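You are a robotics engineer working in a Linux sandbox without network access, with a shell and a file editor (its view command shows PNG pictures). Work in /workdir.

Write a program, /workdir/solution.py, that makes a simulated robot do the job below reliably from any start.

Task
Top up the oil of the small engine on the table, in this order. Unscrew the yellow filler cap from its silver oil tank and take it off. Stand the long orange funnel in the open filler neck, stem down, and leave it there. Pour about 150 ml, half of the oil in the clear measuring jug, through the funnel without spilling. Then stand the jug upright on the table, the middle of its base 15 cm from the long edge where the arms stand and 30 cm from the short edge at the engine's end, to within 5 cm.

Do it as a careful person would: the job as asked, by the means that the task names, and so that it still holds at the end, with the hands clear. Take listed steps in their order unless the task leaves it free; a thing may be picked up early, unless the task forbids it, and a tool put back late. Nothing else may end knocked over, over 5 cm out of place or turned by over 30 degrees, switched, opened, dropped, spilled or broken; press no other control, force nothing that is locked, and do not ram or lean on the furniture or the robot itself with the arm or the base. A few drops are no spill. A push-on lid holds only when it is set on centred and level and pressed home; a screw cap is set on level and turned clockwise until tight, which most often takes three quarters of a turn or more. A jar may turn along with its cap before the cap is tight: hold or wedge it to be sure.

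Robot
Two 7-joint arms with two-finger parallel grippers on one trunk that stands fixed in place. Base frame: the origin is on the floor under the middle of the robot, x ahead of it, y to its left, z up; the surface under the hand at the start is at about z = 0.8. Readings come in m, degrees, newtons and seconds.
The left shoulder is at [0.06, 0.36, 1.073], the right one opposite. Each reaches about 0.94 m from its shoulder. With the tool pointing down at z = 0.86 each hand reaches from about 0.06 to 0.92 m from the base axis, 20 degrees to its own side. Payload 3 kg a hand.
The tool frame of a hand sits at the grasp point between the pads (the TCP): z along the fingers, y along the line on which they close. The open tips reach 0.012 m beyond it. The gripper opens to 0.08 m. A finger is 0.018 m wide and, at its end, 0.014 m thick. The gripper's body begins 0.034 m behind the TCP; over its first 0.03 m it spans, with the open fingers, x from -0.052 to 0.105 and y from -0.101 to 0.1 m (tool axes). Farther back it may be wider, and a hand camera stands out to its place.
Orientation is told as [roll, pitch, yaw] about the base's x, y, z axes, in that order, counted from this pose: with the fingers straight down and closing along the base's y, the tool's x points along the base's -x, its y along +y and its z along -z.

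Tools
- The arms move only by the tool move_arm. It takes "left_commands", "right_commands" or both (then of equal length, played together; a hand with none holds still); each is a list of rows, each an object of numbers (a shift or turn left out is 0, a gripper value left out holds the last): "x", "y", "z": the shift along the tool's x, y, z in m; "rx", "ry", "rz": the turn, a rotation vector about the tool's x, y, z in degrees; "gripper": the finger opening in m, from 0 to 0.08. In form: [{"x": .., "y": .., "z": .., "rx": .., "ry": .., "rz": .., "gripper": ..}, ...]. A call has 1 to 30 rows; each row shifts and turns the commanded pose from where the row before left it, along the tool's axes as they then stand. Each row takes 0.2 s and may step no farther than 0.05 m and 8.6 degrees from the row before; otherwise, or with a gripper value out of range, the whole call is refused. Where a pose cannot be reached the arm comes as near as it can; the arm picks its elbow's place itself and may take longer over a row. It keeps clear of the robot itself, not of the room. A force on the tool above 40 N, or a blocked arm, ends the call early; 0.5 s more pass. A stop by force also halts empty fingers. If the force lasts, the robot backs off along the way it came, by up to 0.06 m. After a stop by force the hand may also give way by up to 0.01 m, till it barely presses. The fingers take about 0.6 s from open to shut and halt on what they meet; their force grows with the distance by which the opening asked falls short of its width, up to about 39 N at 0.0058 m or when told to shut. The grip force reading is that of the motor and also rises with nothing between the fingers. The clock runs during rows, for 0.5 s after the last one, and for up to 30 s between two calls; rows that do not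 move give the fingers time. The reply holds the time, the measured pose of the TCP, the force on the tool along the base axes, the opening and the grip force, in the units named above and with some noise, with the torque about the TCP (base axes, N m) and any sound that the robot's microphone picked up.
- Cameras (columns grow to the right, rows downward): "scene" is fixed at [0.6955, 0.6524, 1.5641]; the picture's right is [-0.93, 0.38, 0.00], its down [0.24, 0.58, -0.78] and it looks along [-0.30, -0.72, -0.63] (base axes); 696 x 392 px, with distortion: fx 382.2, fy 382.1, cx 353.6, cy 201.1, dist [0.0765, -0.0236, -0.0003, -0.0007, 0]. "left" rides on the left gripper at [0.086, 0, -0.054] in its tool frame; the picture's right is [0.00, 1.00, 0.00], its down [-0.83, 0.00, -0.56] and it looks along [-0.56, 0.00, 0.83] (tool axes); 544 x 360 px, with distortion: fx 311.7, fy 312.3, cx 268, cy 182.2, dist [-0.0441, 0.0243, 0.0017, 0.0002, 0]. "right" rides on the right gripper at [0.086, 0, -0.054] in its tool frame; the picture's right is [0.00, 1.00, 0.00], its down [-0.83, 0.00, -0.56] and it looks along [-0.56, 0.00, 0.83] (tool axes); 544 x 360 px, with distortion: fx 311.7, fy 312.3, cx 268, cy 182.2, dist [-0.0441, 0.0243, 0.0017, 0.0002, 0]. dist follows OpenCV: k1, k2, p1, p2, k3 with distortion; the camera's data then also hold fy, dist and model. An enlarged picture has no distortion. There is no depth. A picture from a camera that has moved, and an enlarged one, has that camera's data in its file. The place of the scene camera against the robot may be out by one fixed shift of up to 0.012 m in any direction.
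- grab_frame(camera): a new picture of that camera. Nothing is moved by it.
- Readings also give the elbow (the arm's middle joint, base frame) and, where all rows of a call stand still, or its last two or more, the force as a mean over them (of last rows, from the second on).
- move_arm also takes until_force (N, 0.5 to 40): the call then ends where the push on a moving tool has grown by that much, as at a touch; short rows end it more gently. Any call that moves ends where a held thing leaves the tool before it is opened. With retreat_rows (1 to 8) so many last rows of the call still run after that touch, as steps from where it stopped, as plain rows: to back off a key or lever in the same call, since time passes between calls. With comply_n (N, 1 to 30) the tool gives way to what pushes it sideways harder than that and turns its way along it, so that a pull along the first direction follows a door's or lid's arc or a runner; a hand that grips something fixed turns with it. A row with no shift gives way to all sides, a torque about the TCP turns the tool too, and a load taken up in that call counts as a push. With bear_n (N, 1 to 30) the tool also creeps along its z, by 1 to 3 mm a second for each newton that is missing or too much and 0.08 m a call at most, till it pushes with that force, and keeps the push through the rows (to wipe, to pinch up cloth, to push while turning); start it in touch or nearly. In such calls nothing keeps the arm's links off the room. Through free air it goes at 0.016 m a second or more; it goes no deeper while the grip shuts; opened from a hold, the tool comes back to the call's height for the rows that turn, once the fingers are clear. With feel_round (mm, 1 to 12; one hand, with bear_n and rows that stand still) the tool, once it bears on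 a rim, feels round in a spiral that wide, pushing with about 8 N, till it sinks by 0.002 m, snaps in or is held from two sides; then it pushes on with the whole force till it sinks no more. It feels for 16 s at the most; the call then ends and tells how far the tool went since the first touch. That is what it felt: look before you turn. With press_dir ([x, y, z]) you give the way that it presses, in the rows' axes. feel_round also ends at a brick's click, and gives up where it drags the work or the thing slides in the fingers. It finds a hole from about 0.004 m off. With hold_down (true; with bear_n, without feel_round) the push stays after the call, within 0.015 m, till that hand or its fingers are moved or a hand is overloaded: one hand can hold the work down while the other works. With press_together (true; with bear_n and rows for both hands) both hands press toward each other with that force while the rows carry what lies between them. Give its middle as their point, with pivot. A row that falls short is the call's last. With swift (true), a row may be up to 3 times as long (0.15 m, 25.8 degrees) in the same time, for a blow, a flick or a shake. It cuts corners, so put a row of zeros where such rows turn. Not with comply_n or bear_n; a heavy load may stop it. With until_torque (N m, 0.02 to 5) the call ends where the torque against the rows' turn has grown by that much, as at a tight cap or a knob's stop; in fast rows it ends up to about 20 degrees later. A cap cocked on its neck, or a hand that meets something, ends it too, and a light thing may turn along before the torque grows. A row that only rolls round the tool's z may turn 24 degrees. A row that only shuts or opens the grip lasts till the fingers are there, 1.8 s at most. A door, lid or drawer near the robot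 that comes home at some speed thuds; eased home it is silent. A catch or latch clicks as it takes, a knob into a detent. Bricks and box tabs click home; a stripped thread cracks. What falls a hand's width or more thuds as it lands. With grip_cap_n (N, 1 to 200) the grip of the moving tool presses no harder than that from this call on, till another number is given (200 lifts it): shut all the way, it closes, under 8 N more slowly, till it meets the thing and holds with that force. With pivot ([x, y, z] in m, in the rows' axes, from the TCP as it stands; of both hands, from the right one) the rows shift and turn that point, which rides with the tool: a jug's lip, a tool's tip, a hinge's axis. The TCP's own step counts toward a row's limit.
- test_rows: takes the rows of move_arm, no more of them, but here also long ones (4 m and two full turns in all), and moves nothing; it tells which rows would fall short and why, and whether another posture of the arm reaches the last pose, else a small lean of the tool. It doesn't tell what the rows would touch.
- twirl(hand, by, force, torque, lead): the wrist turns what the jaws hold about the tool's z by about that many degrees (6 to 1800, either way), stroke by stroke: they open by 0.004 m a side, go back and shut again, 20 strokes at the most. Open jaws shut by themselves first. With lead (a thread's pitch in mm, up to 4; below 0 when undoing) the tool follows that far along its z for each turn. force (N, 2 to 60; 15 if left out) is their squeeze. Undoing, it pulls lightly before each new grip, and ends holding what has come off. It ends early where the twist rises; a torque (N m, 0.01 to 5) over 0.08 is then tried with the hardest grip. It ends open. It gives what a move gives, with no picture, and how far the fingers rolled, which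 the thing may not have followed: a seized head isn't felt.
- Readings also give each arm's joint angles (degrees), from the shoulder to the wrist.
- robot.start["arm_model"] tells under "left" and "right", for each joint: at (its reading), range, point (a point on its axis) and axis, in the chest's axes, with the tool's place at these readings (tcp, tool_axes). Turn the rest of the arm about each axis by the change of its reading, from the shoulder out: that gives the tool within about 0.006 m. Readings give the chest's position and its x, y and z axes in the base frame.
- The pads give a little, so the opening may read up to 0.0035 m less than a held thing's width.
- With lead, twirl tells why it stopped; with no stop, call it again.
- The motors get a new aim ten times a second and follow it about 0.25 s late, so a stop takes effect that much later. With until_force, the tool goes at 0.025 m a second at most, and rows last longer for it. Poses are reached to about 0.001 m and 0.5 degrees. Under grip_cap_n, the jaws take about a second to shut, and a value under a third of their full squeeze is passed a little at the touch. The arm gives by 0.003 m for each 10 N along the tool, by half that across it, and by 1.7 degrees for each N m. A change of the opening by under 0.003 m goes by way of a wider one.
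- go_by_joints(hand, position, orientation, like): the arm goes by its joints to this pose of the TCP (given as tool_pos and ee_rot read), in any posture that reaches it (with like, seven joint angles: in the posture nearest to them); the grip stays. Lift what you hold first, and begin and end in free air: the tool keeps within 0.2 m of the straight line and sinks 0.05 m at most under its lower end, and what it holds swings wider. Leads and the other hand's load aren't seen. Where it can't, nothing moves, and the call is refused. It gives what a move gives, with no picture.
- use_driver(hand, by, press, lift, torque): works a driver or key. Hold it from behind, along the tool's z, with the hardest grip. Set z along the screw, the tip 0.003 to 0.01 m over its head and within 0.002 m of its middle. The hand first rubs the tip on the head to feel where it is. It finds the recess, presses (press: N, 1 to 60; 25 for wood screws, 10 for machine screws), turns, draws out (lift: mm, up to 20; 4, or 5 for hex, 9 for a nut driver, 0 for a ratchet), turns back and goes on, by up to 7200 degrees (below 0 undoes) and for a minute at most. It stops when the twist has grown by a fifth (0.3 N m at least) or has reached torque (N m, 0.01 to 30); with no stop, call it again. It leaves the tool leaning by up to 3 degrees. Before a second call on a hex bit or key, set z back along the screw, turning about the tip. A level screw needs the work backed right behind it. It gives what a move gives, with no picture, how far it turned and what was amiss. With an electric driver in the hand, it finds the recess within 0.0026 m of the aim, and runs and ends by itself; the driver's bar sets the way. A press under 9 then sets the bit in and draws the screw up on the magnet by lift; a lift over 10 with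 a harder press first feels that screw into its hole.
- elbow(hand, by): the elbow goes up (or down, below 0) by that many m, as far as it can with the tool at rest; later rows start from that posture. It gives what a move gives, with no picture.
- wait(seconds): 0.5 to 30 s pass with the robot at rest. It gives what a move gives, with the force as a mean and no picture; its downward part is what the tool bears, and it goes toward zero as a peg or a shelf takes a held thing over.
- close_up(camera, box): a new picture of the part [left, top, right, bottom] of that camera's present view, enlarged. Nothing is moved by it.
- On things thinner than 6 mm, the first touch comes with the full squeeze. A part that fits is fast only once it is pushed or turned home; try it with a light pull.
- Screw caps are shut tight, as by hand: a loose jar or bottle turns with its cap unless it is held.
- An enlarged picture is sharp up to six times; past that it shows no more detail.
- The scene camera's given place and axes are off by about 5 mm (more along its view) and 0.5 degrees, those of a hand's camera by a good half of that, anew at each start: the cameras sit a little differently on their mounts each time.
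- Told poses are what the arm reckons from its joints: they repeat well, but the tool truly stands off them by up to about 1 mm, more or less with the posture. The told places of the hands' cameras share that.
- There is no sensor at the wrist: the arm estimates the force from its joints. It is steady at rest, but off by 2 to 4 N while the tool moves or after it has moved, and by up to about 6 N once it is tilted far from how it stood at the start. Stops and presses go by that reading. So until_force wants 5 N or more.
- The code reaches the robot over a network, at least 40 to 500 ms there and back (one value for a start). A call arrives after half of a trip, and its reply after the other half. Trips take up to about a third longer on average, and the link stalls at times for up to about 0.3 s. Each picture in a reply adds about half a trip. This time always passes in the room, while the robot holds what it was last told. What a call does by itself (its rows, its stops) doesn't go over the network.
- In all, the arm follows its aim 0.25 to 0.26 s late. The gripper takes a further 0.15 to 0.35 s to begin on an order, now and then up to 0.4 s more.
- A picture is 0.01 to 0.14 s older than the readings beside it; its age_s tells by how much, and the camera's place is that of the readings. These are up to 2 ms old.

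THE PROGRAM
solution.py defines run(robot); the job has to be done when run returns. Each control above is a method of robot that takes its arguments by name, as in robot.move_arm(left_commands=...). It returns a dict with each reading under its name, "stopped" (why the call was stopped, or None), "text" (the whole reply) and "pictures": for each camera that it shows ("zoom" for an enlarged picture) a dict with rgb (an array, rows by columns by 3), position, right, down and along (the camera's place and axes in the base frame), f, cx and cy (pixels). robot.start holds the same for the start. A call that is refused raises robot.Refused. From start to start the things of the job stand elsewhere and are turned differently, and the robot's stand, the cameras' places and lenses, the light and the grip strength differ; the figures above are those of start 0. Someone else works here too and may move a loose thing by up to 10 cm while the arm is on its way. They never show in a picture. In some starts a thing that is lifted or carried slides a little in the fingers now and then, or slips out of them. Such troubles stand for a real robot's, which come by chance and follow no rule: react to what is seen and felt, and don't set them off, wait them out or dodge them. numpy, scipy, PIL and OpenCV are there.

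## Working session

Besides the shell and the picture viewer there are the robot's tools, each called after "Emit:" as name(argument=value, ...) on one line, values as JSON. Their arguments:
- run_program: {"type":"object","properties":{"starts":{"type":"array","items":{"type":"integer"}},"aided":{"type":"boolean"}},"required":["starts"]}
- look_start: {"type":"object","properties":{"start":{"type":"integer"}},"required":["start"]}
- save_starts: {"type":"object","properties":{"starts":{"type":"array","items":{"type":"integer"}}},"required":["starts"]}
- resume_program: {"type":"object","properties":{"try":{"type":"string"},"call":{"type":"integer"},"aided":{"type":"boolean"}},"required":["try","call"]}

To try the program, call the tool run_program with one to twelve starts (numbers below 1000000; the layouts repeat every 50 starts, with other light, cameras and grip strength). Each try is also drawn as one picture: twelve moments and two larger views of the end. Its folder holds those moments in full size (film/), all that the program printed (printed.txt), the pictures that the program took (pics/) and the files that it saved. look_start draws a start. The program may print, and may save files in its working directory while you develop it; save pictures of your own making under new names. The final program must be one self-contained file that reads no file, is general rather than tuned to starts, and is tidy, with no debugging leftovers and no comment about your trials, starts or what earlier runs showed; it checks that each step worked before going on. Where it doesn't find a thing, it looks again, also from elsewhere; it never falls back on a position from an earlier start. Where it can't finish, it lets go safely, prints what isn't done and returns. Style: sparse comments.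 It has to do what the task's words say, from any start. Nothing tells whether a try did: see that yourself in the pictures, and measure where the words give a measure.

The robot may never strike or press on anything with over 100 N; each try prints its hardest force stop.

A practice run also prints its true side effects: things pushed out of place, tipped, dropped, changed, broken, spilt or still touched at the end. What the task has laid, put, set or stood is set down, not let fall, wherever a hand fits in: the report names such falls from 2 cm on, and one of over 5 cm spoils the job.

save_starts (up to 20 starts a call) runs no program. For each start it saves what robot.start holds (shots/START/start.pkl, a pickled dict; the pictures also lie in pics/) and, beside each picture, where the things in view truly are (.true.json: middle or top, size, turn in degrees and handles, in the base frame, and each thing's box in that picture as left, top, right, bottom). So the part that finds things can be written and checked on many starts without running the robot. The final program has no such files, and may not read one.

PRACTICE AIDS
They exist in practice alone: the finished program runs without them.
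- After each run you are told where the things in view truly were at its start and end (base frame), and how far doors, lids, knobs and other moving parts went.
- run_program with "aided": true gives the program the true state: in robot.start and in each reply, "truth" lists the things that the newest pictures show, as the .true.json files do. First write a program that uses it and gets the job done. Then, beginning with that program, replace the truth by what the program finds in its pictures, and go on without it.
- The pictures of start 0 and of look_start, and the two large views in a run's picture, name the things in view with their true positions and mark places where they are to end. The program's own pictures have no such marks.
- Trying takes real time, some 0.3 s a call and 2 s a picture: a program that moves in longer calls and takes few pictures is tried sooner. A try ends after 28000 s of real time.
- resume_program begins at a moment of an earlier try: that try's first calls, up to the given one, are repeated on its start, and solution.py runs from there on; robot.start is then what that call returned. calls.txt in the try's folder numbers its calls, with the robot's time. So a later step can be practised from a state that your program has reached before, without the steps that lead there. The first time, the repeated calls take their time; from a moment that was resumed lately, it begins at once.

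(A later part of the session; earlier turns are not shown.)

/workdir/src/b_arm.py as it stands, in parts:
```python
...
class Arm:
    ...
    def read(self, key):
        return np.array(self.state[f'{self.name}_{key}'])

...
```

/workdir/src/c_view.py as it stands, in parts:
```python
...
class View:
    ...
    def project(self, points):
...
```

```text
fun 30.0 [49.3 26.2 -0.4 77.6  0.4 79.2 -0.1]
funpre True
funpre 31.7 [43.1 38.2 -1.2 81.1 24.  50.  -1. ]

start 5: the program ran to its end; ended at 32 s after 24 calls; force stops 0; side effects: none; picture: runs/011_start5/film.png
truly, at the start (base frame, m): engine oil sump middle [0.66, -0.32, 0.94], turned -90.0 degrees; long funnel middle [0.584, 0.093, 0.824], turned 118.0 degrees; oil filler neck top [0.7, -0.32, 0.947], turned -90.0 degrees; measuring jug middle [0.401, -0.218, 0.872], turned -139.0 degrees; table front strip top [0.305, 0.2, 0.8], turned -90.0 degrees; air filter latch middle [0.788, -0.528, 1.131], turned to 0.0 degrees (shut 0.0, open 90.0); throttle lever middle [0.798, -0.397, 1.127], turned to -0.0 degrees (shut 0.0, open 40.0); sooty spark plug middle [0.799, -0.32, 1.15], turned -90.0 degrees; oil filler cap middle [0.7, -0.32, 1.021], turned -90.0 degrees
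truly, at the end (base frame, m): engine oil sump middle [0.66, -0.32, 0.94], turned -90.0 degrees; long funnel middle [0.584, 0.093, 0.824], turned 118.0 degrees; oil filler neck top [0.7, -0.32, 0.947], turned -90.0 degrees; measuring jug middle [0.401, -0.218, 0.872], turned -139.0 degrees; table front strip top [0.305, 0.2, 0.8], turned -90.0 degrees; kinked tape strip middle [0.612, 0.188, 0.867], turned -93.0 degrees; long tape strip middle [0.588, 0.198, 0.868], turned -93.0 degrees; short tape strip middle [0.537, 0.19, 0.868], turned -93.0 degrees; oil type note middle [0.511, 0.116, 0.8], its own corners [[0.489, 0.164, 0.8], [0.488, 0.068, 0.802], [0.533, 0.068, 0.8], [0.534, 0.163, 0.8]], 100% lying open; taped engine oil bottle middle [0.595, 0.217, 0.835], turned -93.0 degrees; oil bottle cap middle [0.707, 0.226, 0.835], turned -93.0 degrees; flywheel middle [0.832, -0.237, 0.933], turned to 0.0 degrees (shut 0.0, open 360.0); oil filler cap middle [0.7, -0.32, 1.021], turned -90.0 degrees; oil drain valve middle [0.608, -0.366, 0.894], turned to 0.0 degrees (shut 0.0, open 90.0); sponge middle [0.945, -0.12, 0.816]; striped cotton rag middle [0.925, 0.27, 0.803], its own corners [[0.84, 0.383, 0.802], [0.862, 0.152, 0.802], [1.008, 0.163, 0.802], [0.989, 0.395, 0.802]], 96% lying open
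truly, parts that move: air filter latch turns from 0 (shut) to 90 (open) degrees: 0 at the start, 0 to 0 on the way, 0 at the end; throttle lever turns from 0 (shut) to 40 (open) degrees: -0 at the start, -0 to -0 on the way, -0 at the end; choke lever turns from 0 (shut) to 40 (open) degrees: -0 at the start, -0 to -0 on the way, -0 at the end; air filter lid turns from 0 (shut) to 105 (open) degrees: -0 at the start, -0 to -0 on the way, -0 at the end; oil drain valve turns from 0 (shut) to 90 (open) degrees: 0 at the start, 0 to 0 on the way, 0 at the end; flywheel turns from 0 (shut) to 360 (open) degrees: 0 at the start, 0 to 0 on the way, 0 at the end; release button slides from 0 (shut) to 4 (open) mm: -0 at the start, -0 to -0 on the way, -0 at the end; battery master switch turns from 0 (shut) to 90 (open) degrees: 0 at the start, 0 to 0 on the way, 0 at the end
True True
C 3.2 [ 30.4  -6.  -19.   85.4   6.6 133.7  15.4]
A 3.2 [  6.   -5.2   5.3  84.6   9.4 133.8  15.8]
True True
D 7.8 [  6.2  25.3   3.3  39.6   6.7 135.7   7.2]
B 7.8 [ 11.   24.7   7.3  39.3   1.5 128.9  18.8]
watch True
W 11.7 [  8.1 -13.3  43.  136.5   4.3  11.1   7.9]
park True
cap True
cap 17.9 [  2.3   2.2   1.6 112.9  -1.4  50.    4.9]
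jugtop True
jug 20.1 [ 1.200e+01 -4.000e-01  1.130e+01  1.114e+02 -2.000e-01  1.031e+02
 -1.000e-01]
jugpre True
jugpre 25.8 [-102.6   65.7  125.1  153.   -47.7   79.2 -105.7]
funtop True
fun 30.6 [-107.6  -33.7  135.8   76.5   20.3   93.   -12. ]
funpre True
funpre 32.4 [-106.5  -31.4  132.2  103.4   53.1   56.9  -28.8]

start 8: the program ran to its end; ended at 30 s after 23 calls; force stops 0; side effects: none; picture: runs/011_start8/film.png
truly, at the start (base frame, m): engine oil sump middle [0.71, -0.22, 0.94], turned -90.0 degrees; long funnel middle [0.634, 0.193, 0.824], turned 118.0 degrees; oil filler neck top [0.75, -0.22, 0.947], turned -90.0 degrees; measuring jug middle [0.359, -0.013, 0.872], turned -129.0 degrees; table front strip top [0.355, 0.3, 0.8], turned -90.0 degrees; air filter latch middle [0.838, -0.428, 1.131], turned to 0.0 degrees (shut 0.0, open 90.0); throttle lever middle [0.848, -0.297, 1.127], turned to -0.0 degrees (shut 0.0, open 40.0); sooty spark plug middle [0.849, -0.22, 1.15], turned -90.0 degrees; air filter lid middle [0.881, -0.388, 1.118], turned to -0.0 degrees (shut 0.0, open 105.0); oil filler cap middle [0.75, -0.22, 1.021], turned -90.0 degrees; choke lever middle [0.848, -0.315, 1.047], turned to -0.0 degrees (shut 0.0, open 40.0); short tape strip middle [0.587, 0.29, 0.868], turned -93.0 degrees
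truly, at the end (base frame, m): engine oil sump middle [0.71, -0.22, 0.94], turned -90.0 degrees; long funnel middle [0.634, 0.193, 0.824], turned 118.0 degrees; oil filler neck top [0.75, -0.22, 0.947], turned -90.0 degrees; measuring jug middle [0.359, -0.013, 0.872], turned -129.0 degrees; table front strip top [0.355, 0.3, 0.8], turned -90.0 degrees; kinked tape strip middle [0.662, 0.288, 0.867], turned -93.0 degrees; long tape strip middle [0.638, 0.298, 0.868], turned -93.0 degrees; short tape strip middle [0.587, 0.29, 0.868], turned -93.0 degrees; oil type note middle [0.561, 0.216, 0.8], its own corners [[0.539, 0.264, 0.8], [0.538, 0.168, 0.802], [0.583, 0.168, 0.8], [0.584, 0.263, 0.8]], 100% lying open; taped engine oil bottle middle [0.645, 0.317, 0.835], turned -93.0 degrees; oil bottle cap middle [0.757, 0.326, 0.835], turned -93.0 degrees; flywheel middle [0.882, -0.137, 0.933], turned to 0.0 degrees (shut 0.0, open 360.0); oil filler cap middle [0.75, -0.22, 1.021], turned -90.0 degrees; oil drain valve middle [0.658, -0.266, 0.894], turned to 0.0 degrees (shut 0.0, open 90.0); sponge middle [0.995, -0.02, 0.816]; sooty spark plug middle [0.849, -0.22, 1.15], turned -90.0 degrees
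truly, parts that move: air filter latch turns from 0 (shut) to 90 (open) degrees: 0 at the start, 0 to 0 on the way, 0 at the end; throttle lever turns from 0 (shut) to 40 (open) degrees: -0 at the start, -0 to -0 on the way, -0 at the end; air filter lid turns from 0 (shut) to 105 (open) degrees: -0 at the start, -0 to -0 on the way, -0 at the end; choke lever turns from 0 (shut) to 40 (open) degrees: -0 at the start, -0 to -0 on the way, -0 at the end; oil drain valve turns from 0 (shut) to 90 (open) degrees: 0 at the start, 0 to 0 on the way, 0 at the end; flywheel turns from 0 (shut) to 360 (open) degrees: 0 at the start, 0 to 0 on the way, 0 at the end; release button slides from 0 (shut) to 4 (open) mm: -0 at the start, -0 to -0 on the way, -0 at the end; battery master switch turns from 0 (shut) to 90 (open) degrees: 0 at the start, 0 to 0 on the way, 0 at the end
True True
C 3.3 [ 11.5  -6.   -1.8  85.7   7.4 133.8  13.5]
A 3.3 [  5.5  -5.2   6.1  84.6   9.1 133.7  15.6]
True True
D 7.6 [  8.6  24.3  -1.6  41.1   8.9 135.1   6.1]
B 7.6 [ 10.6  24.8   8.   39.2   1.1 128.8  19.1]
watch True
W 11.4 [ 42.4 -16.2  -1.9 143.6   3.4   9.7  -4.4]
park True
cap True
cap 17.2 [ 8.  13.6  5.1 97.7 -5.6 54.3 15.6]
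jugtop True
jug 19.3 [ 25.8  17.8  27.7  89.8  -5.5 108.4   5.5]
jugpre True
jugpre 23.4 [  27.7  -22.8   15.8  145.6   10.    54.4 -134.3]
funtop True
fun 28.7 [34.7 26.1 12.2 78.6 -5.5 78.8  3.1]
funpre True
funpre 30.2 [25.6 40.7 14.9 78.3 11.4 51.7  0.1]

start 10: the program ran to its end; ended at 36 s after 24 calls; force stops 0; side effects: none; picture: runs/011_start10/film.png
truly, at the start (base frame, m): engine oil sump middle [0.66, -0.27, 0.94], turned -90.0 degrees; long funnel middle [0.584, 0.143, 0.824], turned 118.0 degrees; oil filler neck top [0.7, -0.27, 0.947], turned -90.0 degrees; measuring jug middle [0.25, -0.016, 0.872], turned 164.0 degrees; table front strip top [0.305, 0.25, 0.8], turned -90.0 degrees; oil filler cap middle [0.7, -0.27, 1.021], turned -90.0 degrees; sooty spark plug middle [0.799, -0.27, 1.15], turned -90.0 degrees; throttle lever middle [0.798, -0.347, 1.127], turned to -0.0 degrees (shut 0.0, open 40.0); air filter latch middle [0.787, -0.478, 1.131], turned to 0.0 degrees (shut 0.0, open 90.0)
truly, at the end (base frame, m): engine oil sump middle [0.66, -0.27, 0.94], turned -90.0 degrees; long funnel middle [0.584, 0.143, 0.824], turned 118.0 degrees; oil filler neck top [0.7, -0.27, 0.947], turned -90.0 degrees; measuring jug middle [0.25, -0.016, 0.872], turned 164.0 degrees; table front strip top [0.305, 0.25, 0.8], turned -90.0 degrees; kinked tape strip middle [0.612, 0.238, 0.867], turned -93.0 degrees; long tape strip middle [0.588, 0.248, 0.868], turned -93.0 degrees; short tape strip middle [0.537, 0.24, 0.868], turned -93.0 degrees; oil type note middle [0.511, 0.166, 0.8], its own corners [[0.489, 0.214, 0.8], [0.488, 0.118, 0.802], [0.533, 0.117, 0.8], [0.534, 0.213, 0.8]], 100% lying open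; taped engine oil bottle middle [0.596, 0.267, 0.835], turned -93.0 degrees; oil bottle cap middle [0.707, 0.276, 0.835], turned -93.0 degrees; flywheel middle [0.832, -0.187, 0.933], turned to 0.0 degrees (shut 0.0, open 360.0); oil filler cap middle [0.7, -0.27, 1.021], turned -90.0 degrees; oil drain valve middle [0.608, -0.316, 0.894], turned to 0.0 degrees (shut 0.0, open 90.0); sponge middle [0.945, -0.07, 0.816]; striped cotton rag middle [0.925, 0.32, 0.803], its own corners [[0.84, 0.433, 0.802], [0.862, 0.202, 0.802], [1.008, 0.212, 0.802], [0.989, 0.445, 0.802]], 96% lying open
truly, parts that move: throttle lever turns from 0 (shut) to 40 (open) degrees: -0 at the start, -0 to -0 on the way, -0 at the end; air filter latch turns from 0 (shut) to 90 (open) degrees: 0 at the start, 0 to 0 on the way, 0 at the end; air filter lid turns from 0 (shut) to 105 (open) degrees: -0 at the start, -0 to -0 on the way, -0 at the end; choke lever turns from 0 (shut) to 40 (open) degrees: -0 at the start, -0 to -0 on the way, -0 at the end; oil drain valve turns from 0 (shut) to 90 (open) degrees: 0 at the start, 0 to 0 on the way, 0 at the end; flywheel turns from 0 (shut) to 360 (open) degrees: 0 at the start, 0 to 0 on the way, 0 at the end; release button slides from 0 (shut) to 4 (open) mm: -0 at the start, -0 to -0 on the way, -0 at the end; battery master switch turns from 0 (shut) to 90 (open) degrees: 0 at the start, 0 to 0 on the way, 0 at the end
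True True
C 3.7 [ 27.2  -6.3 -15.9  85.7   7.2 133.8  15.3]
A 3.7 [  7.7  -5.2   3.8  84.7   9.4 133.8  16. ]
True True
D 8.8 [ 12.3  24.2  -7.6  41.2  11.2 135.3   5.4]
B 8.8 [ 11.9  24.1   5.7  40.    2.1 128.4  18.7]
watch True
W 13.4 [ 23.9 -18.1  24.9 143.8   8.6  10.2   0.9]
park True
cap True
cap 20.6 [  6.9   3.1   2.  111.6  -3.1  50.7  10.5]
jugtop True
jug 23.4 [  8.2   2.7  51.7 108.9  -1.4 103.4   1.6]
jugpre True
jugpre 27.9 [-56.8  54.2 130.1 152.4 -43.7  73.8  -1.5]
funtop True
fun 32.8 [ 11.1  49.1  59.7  61.5 -36.6 102.6  17.1]
funpre True
funpre 35.6 [ 13.1  29.1  26.3 100.3   9.4  42.6  -0.8]

start 12: the program ran to its end; ended at 33 s after 23 calls; force stops 0; side effects: none; picture: runs/011_start12/film.png
truly, at the start (base frame, m): engine oil sump middle [0.66, -0.07, 0.94], turned -90.0 degrees; long funnel middle [0.584, 0.343, 0.824], turned 118.0 degrees; oil filler neck top [0.7, -0.07, 0.947], turned -90.0 degrees; measuring jug middle [0.333, 0.055, 0.872], turned -15.0 degrees; table front strip top [0.305, 0.45, 0.8], turned -90.0 degrees; air filter latch middle [0.787, -0.278, 1.131], turned to 0.0 degrees (shut 0.0, open 90.0); throttle lever middle [0.798, -0.147, 1.127], turned to -0.0 degrees (shut 0.0, open 40.0); oil filler cap middle [0.7, -0.07, 1.021], turned -90.0 degrees; sooty spark plug middle [0.799, -0.07, 1.15], turned -90.0 degrees; air filter lid middle [0.831, -0.238, 1.118], turned to -0.0 degrees (shut 0.0, open 105.0); choke lever middle [0.798, -0.166, 1.047], turned to -0.0 degrees (shut 0.0, open 40.0); release button middle [0.653, -0.305, 0.928], slid to -0.0 (shut 0.0, open 0.004); oil drain valve middle [0.608, -0.116, 0.894], turned to 0.0 degrees (shut 0.0, open 90.0); used oil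 filter middle [0.705, -0.175, 0.896], turned -90.0 degrees; battery master switch middle [0.649, -0.251, 0.865], turned to 0.0 degrees (shut 0.0, open 90.0); crank button middle [0.653, -0.31, 0.864], slid to -0.0 (shut 0.0, open 0.004)
truly, at the end (base frame, m): engine oil sump middle [0.66, -0.07, 0.94], turned -90.0 degrees; long funnel middle [0.584, 0.343, 0.824], turned 118.0 degrees; oil filler neck top [0.7, -0.07, 0.947], turned -90.0 degrees; measuring jug middle [0.333, 0.055, 0.872], turned -15.0 degrees; table front strip top [0.305, 0.45, 0.8], turned -90.0 degrees; oil filler cap middle [0.7, -0.07, 1.021], turned -90.0 degrees; short tape strip middle [0.537, 0.44, 0.868], turned -93.0 degrees; oil type note middle [0.511, 0.366, 0.8], its own corners [[0.489, 0.414, 0.8], [0.488, 0.318, 0.802], [0.533, 0.317, 0.8], [0.534, 0.413, 0.8]], 100% lying open; long tape strip middle [0.588, 0.448, 0.868], turned -93.0 degrees; kinked tape strip middle [0.612, 0.438, 0.867], turned -93.0 degrees; oil drain valve middle [0.608, -0.116, 0.894], turned to 0.0 degrees (shut 0.0, open 90.0); taped engine oil bottle middle [0.596, 0.467, 0.835], turned -93.0 degrees; sooty spark plug middle [0.799, -0.07, 1.15], turned -90.0 degrees; flywheel middle [0.832, 0.013, 0.933], turned to 0.0 degrees (shut 0.0, open 360.0)
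truly, parts that move: air filter latch turns from 0 (shut) to 90 (open) degrees: 0 at the start, 0 to 0 on the way, 0 at the end; throttle lever turns from 0 (shut) to 40 (open) degrees: -0 at the start, -0 to -0 on the way, -0 at the end; air filter lid turns from 0 (shut) to 105 (open) degrees: -0 at the start, -0 to -0 on the way, -0 at the end; choke lever turns from 0 (shut) to 40 (open) degrees: -0 at the start, -0 to -0 on the way, -0 at the end; release button slides from 0 (shut) to 4 (open) mm: -0 at the start, -0 to -0 on the way, -0 at the end; oil drain valve turns from 0 (shut) to 90 (open) degrees: 0 at the start, 0 to 0 on the way, 0 at the end; battery master switch turns from 0 (shut) to 90 (open) degrees: 0 at the start, 0 to 0 on the way, 0 at the end; crank button slides from 0 (shut) to 4 (open) mm: -0 at the start, -0 to -0 on the way, -0 at the end
True True
C 3.5 [  7.3  -5.7   2.3  85.4   7.7 134.   13.3]
A 3.5 [  5.8  -5.3   5.6  84.8   9.3 133.7  15.7]
True True
D 7.8 [  6.5  25.    2.6  40.1   7.5 135.5   7.4]
B 7.8 [ 10.6  23.9   7.8  40.6   1.3 128.1  18.8]
watch True
W 12.7 [-25.8 -61.6  45.3 155.7  78.3  56.2 -65.6]
park True
cap True
cap 17.6 [ 18.8  14.4   8.8  96.2 -10.5  56.7  31.8]
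jugtop True
jug 19.8 [ 30.   23.2  35.4  84.2  -8.9 110.8   8.1]
jugpre True
jugpre 26.0 [ -21.4   73.4  105.   114.2  -65.4   96.7 -188.4]
funtop True
fun 33.2 [ -6.5  54.7  90.5  89.7 -58.6  83.7  30.2]
funpre False

start 13: the program ran to its end; ended at 29 s after 23 calls; force stops 0; side effects: none; picture: runs/011_start13/film.png
truly, at the start (base frame, m): engine oil sump middle [0.66, -0.17, 0.94], turned -90.0 degrees; long funnel middle [0.584, 0.243, 0.824], turned 118.0 degrees; oil filler neck top [0.7, -0.17, 0.947], turned -90.0 degrees; measuring jug middle [0.319, 0.227, 0.872], turned 26.0 degrees; table front strip top [0.305, 0.35, 0.8], turned -90.0 degrees; sooty spark plug middle [0.799, -0.17, 1.15], turned -90.0 degrees; throttle lever middle [0.798, -0.247, 1.127], turned to -0.0 degrees (shut 0.0, open 40.0); oil filler cap middle [0.7, -0.17, 1.021], turned -90.0 degrees; air filter latch middle [0.788, -0.378, 1.131], turned to 0.0 degrees (shut 0.0, open 90.0); air filter lid middle [0.831, -0.338, 1.118], turned to -0.0 degrees (shut 0.0, open 105.0); choke lever middle [0.798, -0.265, 1.047], turned to -0.0 degrees (shut 0.0, open 40.0); oil drain valve middle [0.608, -0.216, 0.894], turned to 0.0 degrees (shut 0.0, open 90.0)
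truly, at the end (base frame, m): engine oil sump middle [0.66, -0.17, 0.94], turned -90.0 degrees; long funnel middle [0.584, 0.243, 0.824], turned 118.0 degrees; oil filler neck top [0.7, -0.17, 0.947], turned -90.0 degrees; measuring jug middle [0.319, 0.227, 0.872], turned 26.0 degrees; table front strip top [0.305, 0.35, 0.8], turned -90.0 degrees; kinked tape strip middle [0.612, 0.338, 0.867], turned -93.0 degrees; long tape strip middle [0.588, 0.348, 0.868], turned -93.0 degrees; short tape strip middle [0.537, 0.34, 0.868], turned -93.0 degrees; oil type note middle [0.511, 0.266, 0.8], its own corners [[0.489, 0.314, 0.8], [0.488, 0.218, 0.802], [0.533, 0.218, 0.8], [0.534, 0.313, 0.8]], 100% lying open; taped engine oil bottle middle [0.595, 0.367, 0.835], turned -93.0 degrees; oil bottle cap middle [0.707, 0.376, 0.835], turned -93.0 degrees; flywheel middle [0.832, -0.087, 0.933], turned to 0.0 degrees (shut 0.0, open 360.0); oil filler cap middle [0.7, -0.17, 1.021], turned -90.0 degrees; oil drain valve middle [0.608, -0.216, 0.894], turned to 0.0 degrees (shut 0.0, open 90.0); sponge middle [0.945, 0.03, 0.816]; striped cotton rag middle [0.925, 0.42, 0.803], its own corners [[0.84, 0.533, 0.802], [0.862, 0.302, 0.802], [1.008, 0.313, 0.802], [0.989, 0.545, 0.802]], 96% lying open
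truly, parts that move: throttle lever turns from 0 (shut) to 40 (open) degrees: -0 at the start, -0 to -0 on the way, -0 at the end; air filter latch turns from 0 (shut) to 90 (open) degrees: 0 at the start, 0 to 0 on the way, 0 at the end; air filter lid turns from 0 (shut) to 105 (open) degrees: -0 at the start, -0 to -0 on the way, -0 at the end; choke lever turns from 0 (shut) to 40 (open) degrees: -0 at the start, -0 to -0 on the way, -0 at the end; oil drain valve turns from 0 (shut) to 90 (open) degrees: 0 at the start, 0 to 0 on the way, 0 at the end; flywheel turns from 0 (shut) to 360 (open) degrees: 0 at the start, 0 to 0 on the way, 0 at the end; release button slides from 0 (shut) to 4 (open) mm: -0 at the start, -0 to -0 on the way, -0 at the end; battery master switch turns from 0 (shut) to 90 (open) degrees: 0 at the start, 0 to 0 on the way, 0 at the end
True True
C 3.2 [  6.1  -6.2   3.2  85.7   7.5 133.9  12.7]
A 3.2 [  4.9  -5.1   6.4  84.6   9.5 133.7  15.9]
True True
D 7.5 [  5.8  24.6   3.6  40.6   6.9 135.6   7.2]
B 7.5 [ 10.4  25.1   8.6  38.8   0.8 129.1  19.3]
watch True
W 11.6 [ 23.3 -30.6  19.7 153.7  34.2  14.4 -27.6]
park True
cap True
cap 17.1 [ 11.1   7.1   7.5 106.4  -7.4  52.3  22.4]
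jugtop True
jug 19.4 [55.5 24.9 15.4 75.1 -5.4 99.1  3.4]
jugpre True
jugpre 22.5 [66.6 29.5 -0.8 79.5  0.9 74.5 99.7]
funtop True
fun 26.9 [49.1 26.2 -0.1 77.6  0.  79.1  0. ]
funpre True
funpre 28.4 [43.  38.1 -1.1 81.2 23.9 49.9 -1.1]

start 18: the program ran to its end; ended at 29 s after 23 calls; force stops 0; side effects: none; picture: runs/011_start18/film.png
truly, at the start (base frame, m): engine oil sump middle [0.71, -0.32, 0.94], turned -90.0 degrees; long funnel middle [0.634, 0.093, 0.824], turned 118.0 degrees; oil filler neck top [0.75, -0.32, 0.947], turned -90.0 degrees; measuring jug middle [0.399, 0.102, 0.872], turned 72.0 degrees; table front strip top [0.355, 0.2, 0.8], turned -90.0 degrees; short tape strip middle [0.587, 0.19, 0.868], turned -93.0 degrees; long tape strip middle [0.638, 0.198, 0.868], turned -93.0 degrees; kinked tape strip middle [0.662, 0.188, 0.867], turned -93.0 degrees
truly, at the end (base frame, m): engine oil sump middle [0.71, -0.32, 0.94], turned -90.0 degrees; long funnel middle [0.634, 0.093, 0.824], turned 118.0 degrees; oil filler neck top [0.75, -0.32, 0.947], turned -90.0 degrees; measuring jug middle [0.399, 0.102, 0.872], turned 72.0 degrees; table front strip top [0.355, 0.2, 0.8], turned -90.0 degrees; kinked tape strip middle [0.662, 0.188, 0.867], turned -93.0 degrees; long tape strip middle [0.638, 0.198, 0.868], turned -93.0 degrees; short tape strip middle [0.587, 0.19, 0.868], turned -93.0 degrees; oil type note middle [0.561, 0.116, 0.8], its own corners [[0.539, 0.164, 0.8], [0.538, 0.068, 0.802], [0.583, 0.068, 0.8], [0.584, 0.163, 0.8]], 100% lying open; taped engine oil bottle middle [0.645, 0.217, 0.835], turned -93.0 degrees; oil bottle cap middle [0.757, 0.226, 0.835], turned -93.0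 degrees; flywheel middle [0.882, -0.237, 0.933], turned to 0.0 degrees (shut 0.0, open 360.0); oil filler cap middle [0.75, -0.32, 1.021], turned -90.0 degrees; oil drain valve middle [0.658, -0.366, 0.894], turned to 0.0 degrees (shut 0.0, open 90.0); sponge middle [0.995, -0.12, 0.816]; striped cotton rag middle [0.975, 0.27, 0.803], its own corners [[0.89, 0.383, 0.802], [0.912, 0.152, 0.802], [1.058, 0.163, 0.802], [1.039, 0.395, 0.802]], 96% lying open
truly, parts that move: throttle lever turns from 0 (shut) to 40 (open) degrees: -0 at the start, -0 to -0 on the way, -0 at the end; oil drain valve turns from 0 (shut) to 90 (open) degrees: 0 at the start, 0 to 0 on the way, 0 at the end; choke lever turns from 0 (shut) to 40 (open) degrees: -0 at the start, -0 to -0 on the way, -0 at the end; air filter lid turns from 0 (shut) to 105 (open) degrees: -0 at the start, -0 to -0 on the way, -0 at the end; air filter latch turns from 0 (shut) to 90 (open) degrees: 0 at the start, 0 to 0 on the way, 0 at the end; flywheel turns from 0 (shut) to 360 (open) degrees: 0 at the start, 0 to 0 on the way, 0 at the end; release button slides from 0 (shut) to 4 (open) mm: -0 at the start, -0 to -0 on the way, -0 at the end; battery master switch turns from 0 (shut) to 90 (open) degrees: 0 at the start, 0 to 0 on the way, 0 at the end
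True True
C 3.4 [  9.7  -5.8   0.2  85.3   7.5 134.1  13.6]
A 3.4 [  6.   -5.3   5.4  84.7   9.5 133.7  15.8]
True True
D 8.0 [  7.7  24.6   0.5  40.7   8.2 135.3   6.9]
B 8.0 [ 11.2  25.6   7.3  37.7   1.3 129.7  19. ]
watch True
W 12.1 [  7.8  -5.8  39.1 130.6  -5.1  11.7  11.2]
park True
cap True
cap 18.1 [  6.4  10.8  -2.9 101.8  -0.6  52.3   4.1]
jugtop True
jug 20.7 [ 52.3  35.8   1.8  59.3  -0.7 118.8   0.7]
jugpre True
jugpre 23.1 [ 55.1  11.7   3.5 106.2  -3.4  64.4  48. ]
funtop True
fun 26.4 [37.1 36.7  1.9 61.5 -0.8 96.1  0.4]
funpre True
funpre 28.5 [ 27.4  29.6   3.1  94.5  24.4  49.6 -14.7]

start 21: the program ran to its end; ended at 29 s after 23 calls; force stops 0; side effects: none; picture: runs/011_start21/film.png
truly, at the start (base frame, m): engine oil sump middle [0.71, -0.22, 0.94], turned -90.0 degrees; long funnel middle [0.634, 0.193, 0.824], turned 118.0 degrees; oil filler neck top [0.75, -0.22, 0.947], turned -90.0 degrees; measuring jug middle [0.375, 0.131, 0.872], turned -158.0 degrees; table front strip top [0.355, 0.3, 0.8], turned -90.0 degrees; oil filler cap middle [0.75, -0.22, 1.021], turned -90.0 degrees
truly, at the end (base frame, m): engine oil sump middle [0.71, -0.22, 0.94], turned -90.0 degrees; long funnel middle [0.634, 0.193, 0.824], turned 118.0 degrees; oil filler neck top [0.75, -0.22, 0.947], turned -90.0 degrees; measuring jug middle [0.375, 0.131, 0.872], turned -158.0 degrees; table front strip top [0.355, 0.3, 0.8], turned -90.0 degrees; kinked tape strip middle [0.662, 0.288, 0.867], turned -93.0 degrees; long tape strip middle [0.638, 0.298, 0.868], turned -93.0 degrees; short tape strip middle [0.587, 0.29, 0.868], turned -93.0 degrees; oil type note middle [0.561, 0.216, 0.8], its own corners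 [[0.539, 0.264, 0.8], [0.538, 0.168, 0.802], [0.583, 0.168, 0.8], [0.584, 0.263, 0.8]], 100% lying open; taped engine oil bottle middle [0.645, 0.317, 0.835], turned -93.0 degrees; oil bottle cap middle [0.757, 0.326, 0.835], turned -93.0 degrees; flywheel middle [0.882, -0.137, 0.933], turned to 0.0 degrees (shut 0.0, open 360.0); oil filler cap middle [0.75, -0.22, 1.021], turned -90.0 degrees; oil drain valve middle [0.658, -0.266, 0.894], turned to 0.0 degrees (shut 0.0, open 90.0); sponge middle [0.995, -0.02, 0.816]; sooty spark plug middle [0.849, -0.22, 1.15], turned -90.0 degrees
truly, parts that move: throttle lever turns from 0 (shut) to 40 (open) degrees: -0 at the start, -0 to -0 on the way, -0 at the end; air filter latch turns from 0 (shut) to 90 (open) degrees: 0 at the start, 0 to 0 on the way, 0 at the end; air filter lid turns from 0 (shut) to 105 (open) degrees: -0 at the start, -0 to -0 on the way, -0 at the end; choke lever turns from 0 (shut) to 40 (open) degrees: -0 at the start, -0 to -0 on the way, -0 at the end; oil drain valve turns from 0 (shut) to 90 (open) degrees: 0 at the start, 0 to 0 on the way, 0 at the end; flywheel turns from 0 (shut) to 360 (open) degrees: 0 at the start, 0 to 0 on the way, 0 at the end; release button slides from 0 (shut) to 4 (open) mm: -0 at the start, -0 to -0 on the way, -0 at the end; battery master switch turns from 0 (shut) to 90 (open) degrees: 0 at the start, 0 to 0 on the way, 0 at the end
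True True
C 3.2 [  7.4  -5.9   2.1  85.6   7.8 133.8  13.2]
A 3.2 [  6.9  -5.4   4.6  84.9   9.2 133.4  15.6]
True True
D 7.6 [  6.6  24.7   2.6  40.6   7.1 135.1   7.3]
B 7.6 [ 11.4  24.1   6.7  40.2   1.4 128.3  18.5]
watch True
W 11.7 [ 36.5 -16.1   4.6 143.3   7.6  10.   -7.1]
park True
cap True
cap 17.7 [ 9.  13.4  4.  97.9 -5.1 54.2 15.4]
jugtop True
jug 19.8 [39.  17.6 20.8 86.3 -5.2 95.4  3.5]
jugpre True
jugpre 22.8 [ 31.6  -3.3  25.3 126.4   1.2  52.9 -85.8]
funtop True
fun 27.1 [32.4 25.9 14.9 79.2 -6.3 78.4  3.5]
funpre True
funpre 28.8 [23.8 41.  17.3 78.5  9.6 51.4  0.9]

start 23: the program ran to its end; ended at 34 s after 25 calls; force stops 0; side effects: none; picture: runs/011_start23/film.png
truly, at the start (base frame, m): engine oil sump middle [0.71, -0.27, 0.94], turned -90.0 degrees; long funnel middle [0.634, 0.142, 0.824], turned 118.0 degrees; oil filler neck top [0.75, -0.27, 0.947], turned -90.0 degrees; measuring jug middle [0.462, -0.227, 0.872], turned -73.0 degrees; table front strip top [0.355, 0.25, 0.8], turned -90.0 degrees; air filter latch middle [0.837, -0.478, 1.131], turned to 0.0 degrees (shut 0.0, open 90.0); throttle lever middle [0.848, -0.347, 1.127], turned to -0.0 degrees (shut 0.0, open 40.0); sooty spark plug middle [0.849, -0.27, 1.15], turned -90.0 degrees; oil filler cap middle [0.75, -0.27, 1.021], turned -90.0 degrees; air filter lid middle [0.881, -0.438, 1.118], turned to -0.0 degrees (shut 0.0, open 105.0); choke lever middle [0.848, -0.366, 1.047], turned to -0.0 degrees (shut 0.0, open 40.0); release button middle [0.702, -0.505, 0.928], slid to -0.0 (shut 0.0, open 0.004); oil drain valve middle [0.658, -0.316, 0.894], turned to 0.0 degrees (shut 0.0, open 90.0)
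truly, at the end (base frame, m): engine oil sump middle [0.71, -0.27, 0.94], turned -90.0 degrees; long funnel middle [0.634, 0.142, 0.824], turned 118.0 degrees; oil filler neck top [0.75, -0.27, 0.947], turned -90.0 degrees; measuring jug middle [0.462, -0.227, 0.872], turned -73.0 degrees; table front strip top [0.355, 0.25, 0.8], turned -90.0 degrees; kinked tape strip middle [0.662, 0.238, 0.867], turned -93.0 degrees; long tape strip middle [0.638, 0.248, 0.868], turned -93.0 degrees; short tape strip middle [0.587, 0.24, 0.868], turned -93.0 degrees; oil type note middle [0.561, 0.166, 0.8], its own corners [[0.539, 0.214, 0.8], [0.538, 0.118, 0.802], [0.583, 0.117, 0.8], [0.584, 0.213, 0.8]], 100% lying open; taped engine oil bottle middle [0.646, 0.267, 0.835], turned -93.0 degrees; oil bottle cap middle [0.757, 0.276, 0.835], turned -93.0 degrees; flywheel middle [0.882, -0.187, 0.933], turned to 0.0 degrees (shut 0.0, open 360.0); oil filler cap middle [0.75, -0.27, 1.021], turned -90.0 degrees; oil drain valve middle [0.658, -0.316, 0.894], turned to 0.0 degrees (shut 0.0, open 90.0); sponge middle [0.995, -0.07, 0.816]; sooty spark plug middle [0.849, -0.27, 1.15], turned -90.0 degrees
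truly, parts that move: air filter latch turns from 0 (shut) to 90 (open) degrees: 0 at the start, 0 to 0 on the way, 0 at the end; throttle lever turns from 0 (shut) to 40 (open) degrees: -0 at the start, -0 to -0 on the way, -0 at the end; air filter lid turns from 0 (shut) to 105 (open) degrees: -0 at the start, -0 to -0 on the way, -0 at the end; choke lever turns from 0 (shut) to 40 (open) degrees: -0 at the start, -0 to -0 on the way, -0 at the end; release button slides from 0 (shut) to 4 (open) mm: -0 at the start, -0 to -0 on the way, -0 at the end; oil drain valve turns from 0 (shut) to 90 (open) degrees: 0 at the start, 0 to 0 on the way, 0 at the end; flywheel turns from 0 (shut) to 360 (open) degrees: 0 at the start, 0 to 0 on the way, 0 at the end; battery master switch turns from 0 (shut) to 90 (open) degrees: 0 at the start, 0 to 0 on the way, 0 at the end
True True
C 3.3 [ 29.6  -6.1 -18.1  85.5   7.  133.8  15.7]
A 3.3 [  2.8  -5.1   8.4  84.5   9.6 134.   15.4]
True True
D 7.5 [  5.8  25.5   4.4  39.1   6.5 136.1   8. ]
B 7.5 [  9.2  24.9  10.8  39.1   0.  129.   19.3]
watch True
W 11.4 [ 24.  -11.1  20.5 137.4   4.8  10.5  -0.2]
park True
cap True
cap 17.1 [  2.2  11.8   6.4 100.2  -4.2  53.3  10.3]
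jugtop True
jug 19.2 [  8.2   6.9  12.9 102.5  -0.9 105.1   1.2]
jugpre True
jugpre 24.8 [ 102.2  -68.4  -70.2  131.1  -57.5   89.2 -170.1]
funtop True
fun 31.6 [ 42.4  50.8  -3.1  37.5   2.3 106.   -0.6]
funpre True
funpre 34.0 [ 33.1  33.9   0.4  87.7  24.7  50.5 -10.7]

start 27: the program ran to its end; ended at 36 s after 24 calls; force stops 0; side effects: none; picture: runs/011_start27/film.png
truly, at the start (base frame, m): engine oil sump middle [0.66, -0.32, 0.94], turned -90.0 degrees; long funnel middle [0.584, 0.093, 0.824], turned 118.0 degrees; oil filler neck top [0.7, -0.32, 0.947], turned -90.0 degrees; measuring jug middle [0.252, 0.033, 0.872], turned -17.0 degrees; table front strip top [0.305, 0.2, 0.8], turned -90.0 degrees; short tape strip middle [0.537, 0.19, 0.868], turned -93.0 degrees; kinked tape strip middle [0.612, 0.188, 0.867], turned -93.0 degrees; long tape strip middle [0.588, 0.198, 0.868], turned -93.0 degrees
truly, at the end (base frame, m): engine oil sump middle [0.66, -0.32, 0.94], turned -90.0 degrees; long funnel middle [0.584, 0.093, 0.824], turned 118.0 degrees; oil filler neck top [0.7, -0.32, 0.947], turned -90.0 degrees; measuring jug middle [0.252, 0.033, 0.872], turned -17.0 degrees; table front strip top [0.305, 0.2, 0.8], turned -90.0 degrees; kinked tape strip middle [0.612, 0.188, 0.867], turned -93.0 degrees; long tape strip middle [0.588, 0.198, 0.868], turned -93.0 degrees; short tape strip middle [0.537, 0.19, 0.868], turned -93.0 degrees; oil type note middle [0.511, 0.116, 0.8], its own corners [[0.489, 0.164, 0.8], [0.488, 0.068, 0.802], [0.533, 0.068, 0.8], [0.534, 0.163, 0.8]], 100% lying open; taped engine oil bottle middle [0.595, 0.217, 0.835], turned -93.0 degrees; oil bottle cap middle [0.707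, 0.226, 0.835], turned -93.0 degrees; flywheel middle [0.832, -0.237, 0.933], turned to 0.0 degrees (shut 0.0, open 360.0); oil filler cap middle [0.7, -0.32, 1.021], turned -90.0 degrees; oil drain valve middle [0.608, -0.366, 0.894], turned to 0.0 degrees (shut 0.0, open 90.0); sponge middle [0.945, -0.12, 0.816]; striped cotton rag middle [0.925, 0.27, 0.803], its own corners [[0.84, 0.383, 0.802], [0.862, 0.152, 0.802], [1.008, 0.163, 0.802], [0.989, 0.395, 0.802]], 96% lying open
truly, parts that move: throttle lever turns from 0 (shut) to 40 (open) degrees: -0 at the start, -0 to -0 on the way, -0 at the end; choke lever turns from 0 (shut) to 40 (open) degrees: -0 at the start, -0 to -0 on the way, -0 at the end; air filter lid turns from 0 (shut) to 105 (open) degrees: -0 at the start, -0 to -0 on the way, -0 at the end; air filter latch turns from 0 (shut) to 90 (open) degrees: 0 at the start, 0 to 0 on the way, 0 at the end; oil drain valve turns from 0 (shut) to 90 (open) degrees: 0 at the start, 0 to 0 on the way, 0 at the end; flywheel turns from 0 (shut) to 360 (open) degrees: 0 at the start, 0 to 0 on the way, 0 at the end; release button slides from 0 (shut) to 4 (open) mm: -0 at the start, -0 to -0 on the way, -0 at the end; battery master switch turns from 0 (shut) to 90 (open) degrees: 0 at the start, 0 to 0 on the way, 0 at the end
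True True
C 3.5 [ 25.2  -6.3 -14.1  85.7   6.7 133.8  15. ]
A 3.5 [  7.8  -5.    3.7  84.4   9.5 133.9  15.8]
True True
D 8.2 [  8.2  23.8  -0.5  41.8   8.3 134.9   6.4]
B 8.2 [ 12.1  25.2   5.6  38.4   2.2 129.2  18.3]
watch True
W 12.4 [ 12.8 -12.6  38.  136.9   0.   10.9  11.7]
park True
cap True
cap 18.8 [  3.9   2.2   0.  112.9  -1.3  50.    4.5]
jugtop True
jug 21.4 [ 57.6   9.    9.1  99.8  -0.8 105.6   0.8]
jugpre True
jugpre 27.6 [ 150.7  -63.3  -72.6  127.6  -55.5   86.6 -181.7]
funtop True
fun 34.0 [ 80.   39.4 -57.6  76.   28.9  95.4 -16.7]
funpre True
funpre 35.9 [ 77.5  34.1 -53.2 103.   56.5  59.3 -30.3]
```

```bash
ls /workdir/runs
```

```text
003_start0
004_start3
005_start3
006_start6
007_start0
008_start0
009_start0
010_start0
011_start1
011_start10
011_start12
011_start13
011_start18
011_start21
011_start23
011_start27
011_start3
011_start4
011_start5
011_start8
```

```bash
cd /workdir; cat > dev/lib.py <<'E'
import pickle,glob,time,sys
for f in sorted(glob.glob('/workdir/src/[a-z]_*.py')): exec(compile(open(f).read(),f,'exec'))
np.set_printoptions(precision=4,suppress=True,linewidth=170)
L=lambda f:pickle.load(open(f,'rb'))
ST=[1,3,4,5,8,10,12,13,18,21,23,27]
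def D(n): return L(f'/workdir/runs/011_start{n}/data.pkl')
def V(p):
    if 'eye' in p:
        v=View.__new__(View); v.__dict__.update(p); return v
    return View(p)
def mont(ims,cols,out='/workdir/view/a.png',maxw=1700):
    ims=[np.dstack([i]*3) if i.ndim==2 else i for i in ims]; ims=[np.clip(i,0,255).astype(np.uint8) for i in ims]
    h=max(i.shape[0] for i in ims); w=max(i.shape[1] for i in ims); rows=-(-len(ims)//cols); W=np.zeros((h*rows,w*cols,3),np.uint8)
    for k,i in enumerate(ims): W[k//cols*h:k//cols*h+i.shape[0],k%cols*w:k%cols*w+i.shape[1]]=i
    if W.shape[1]>maxw: W=cv2.resize(W,(maxw,int(W.shape[0]*maxw/W.shape[1])),interpolation=cv2.INTER_AREA)
    cv2.imwrite(out,W[...,::-1])
def dots(im,v,P,c=(0,255,0),r=1):
    for u in v.project(np.asarray(P).reshape(-1,3)): cv2.circle(im,(int(round(u[0]*8)),int(round(u[1]*8))),r*6,c,-1,cv2.LINE_AA,3)
    return im
E
cat > /tmp/a.py <<'E'
exec(open('/workdir/dev/lib.py').read())
d=D(4); mont([V(d[k]).rgb for k in d if k!='truth'],3)
mont([D(n)['A']['rgb'] for n in ST],3,'view/b.png')
E
python /tmp/a.py
```

```text
(no output)
```

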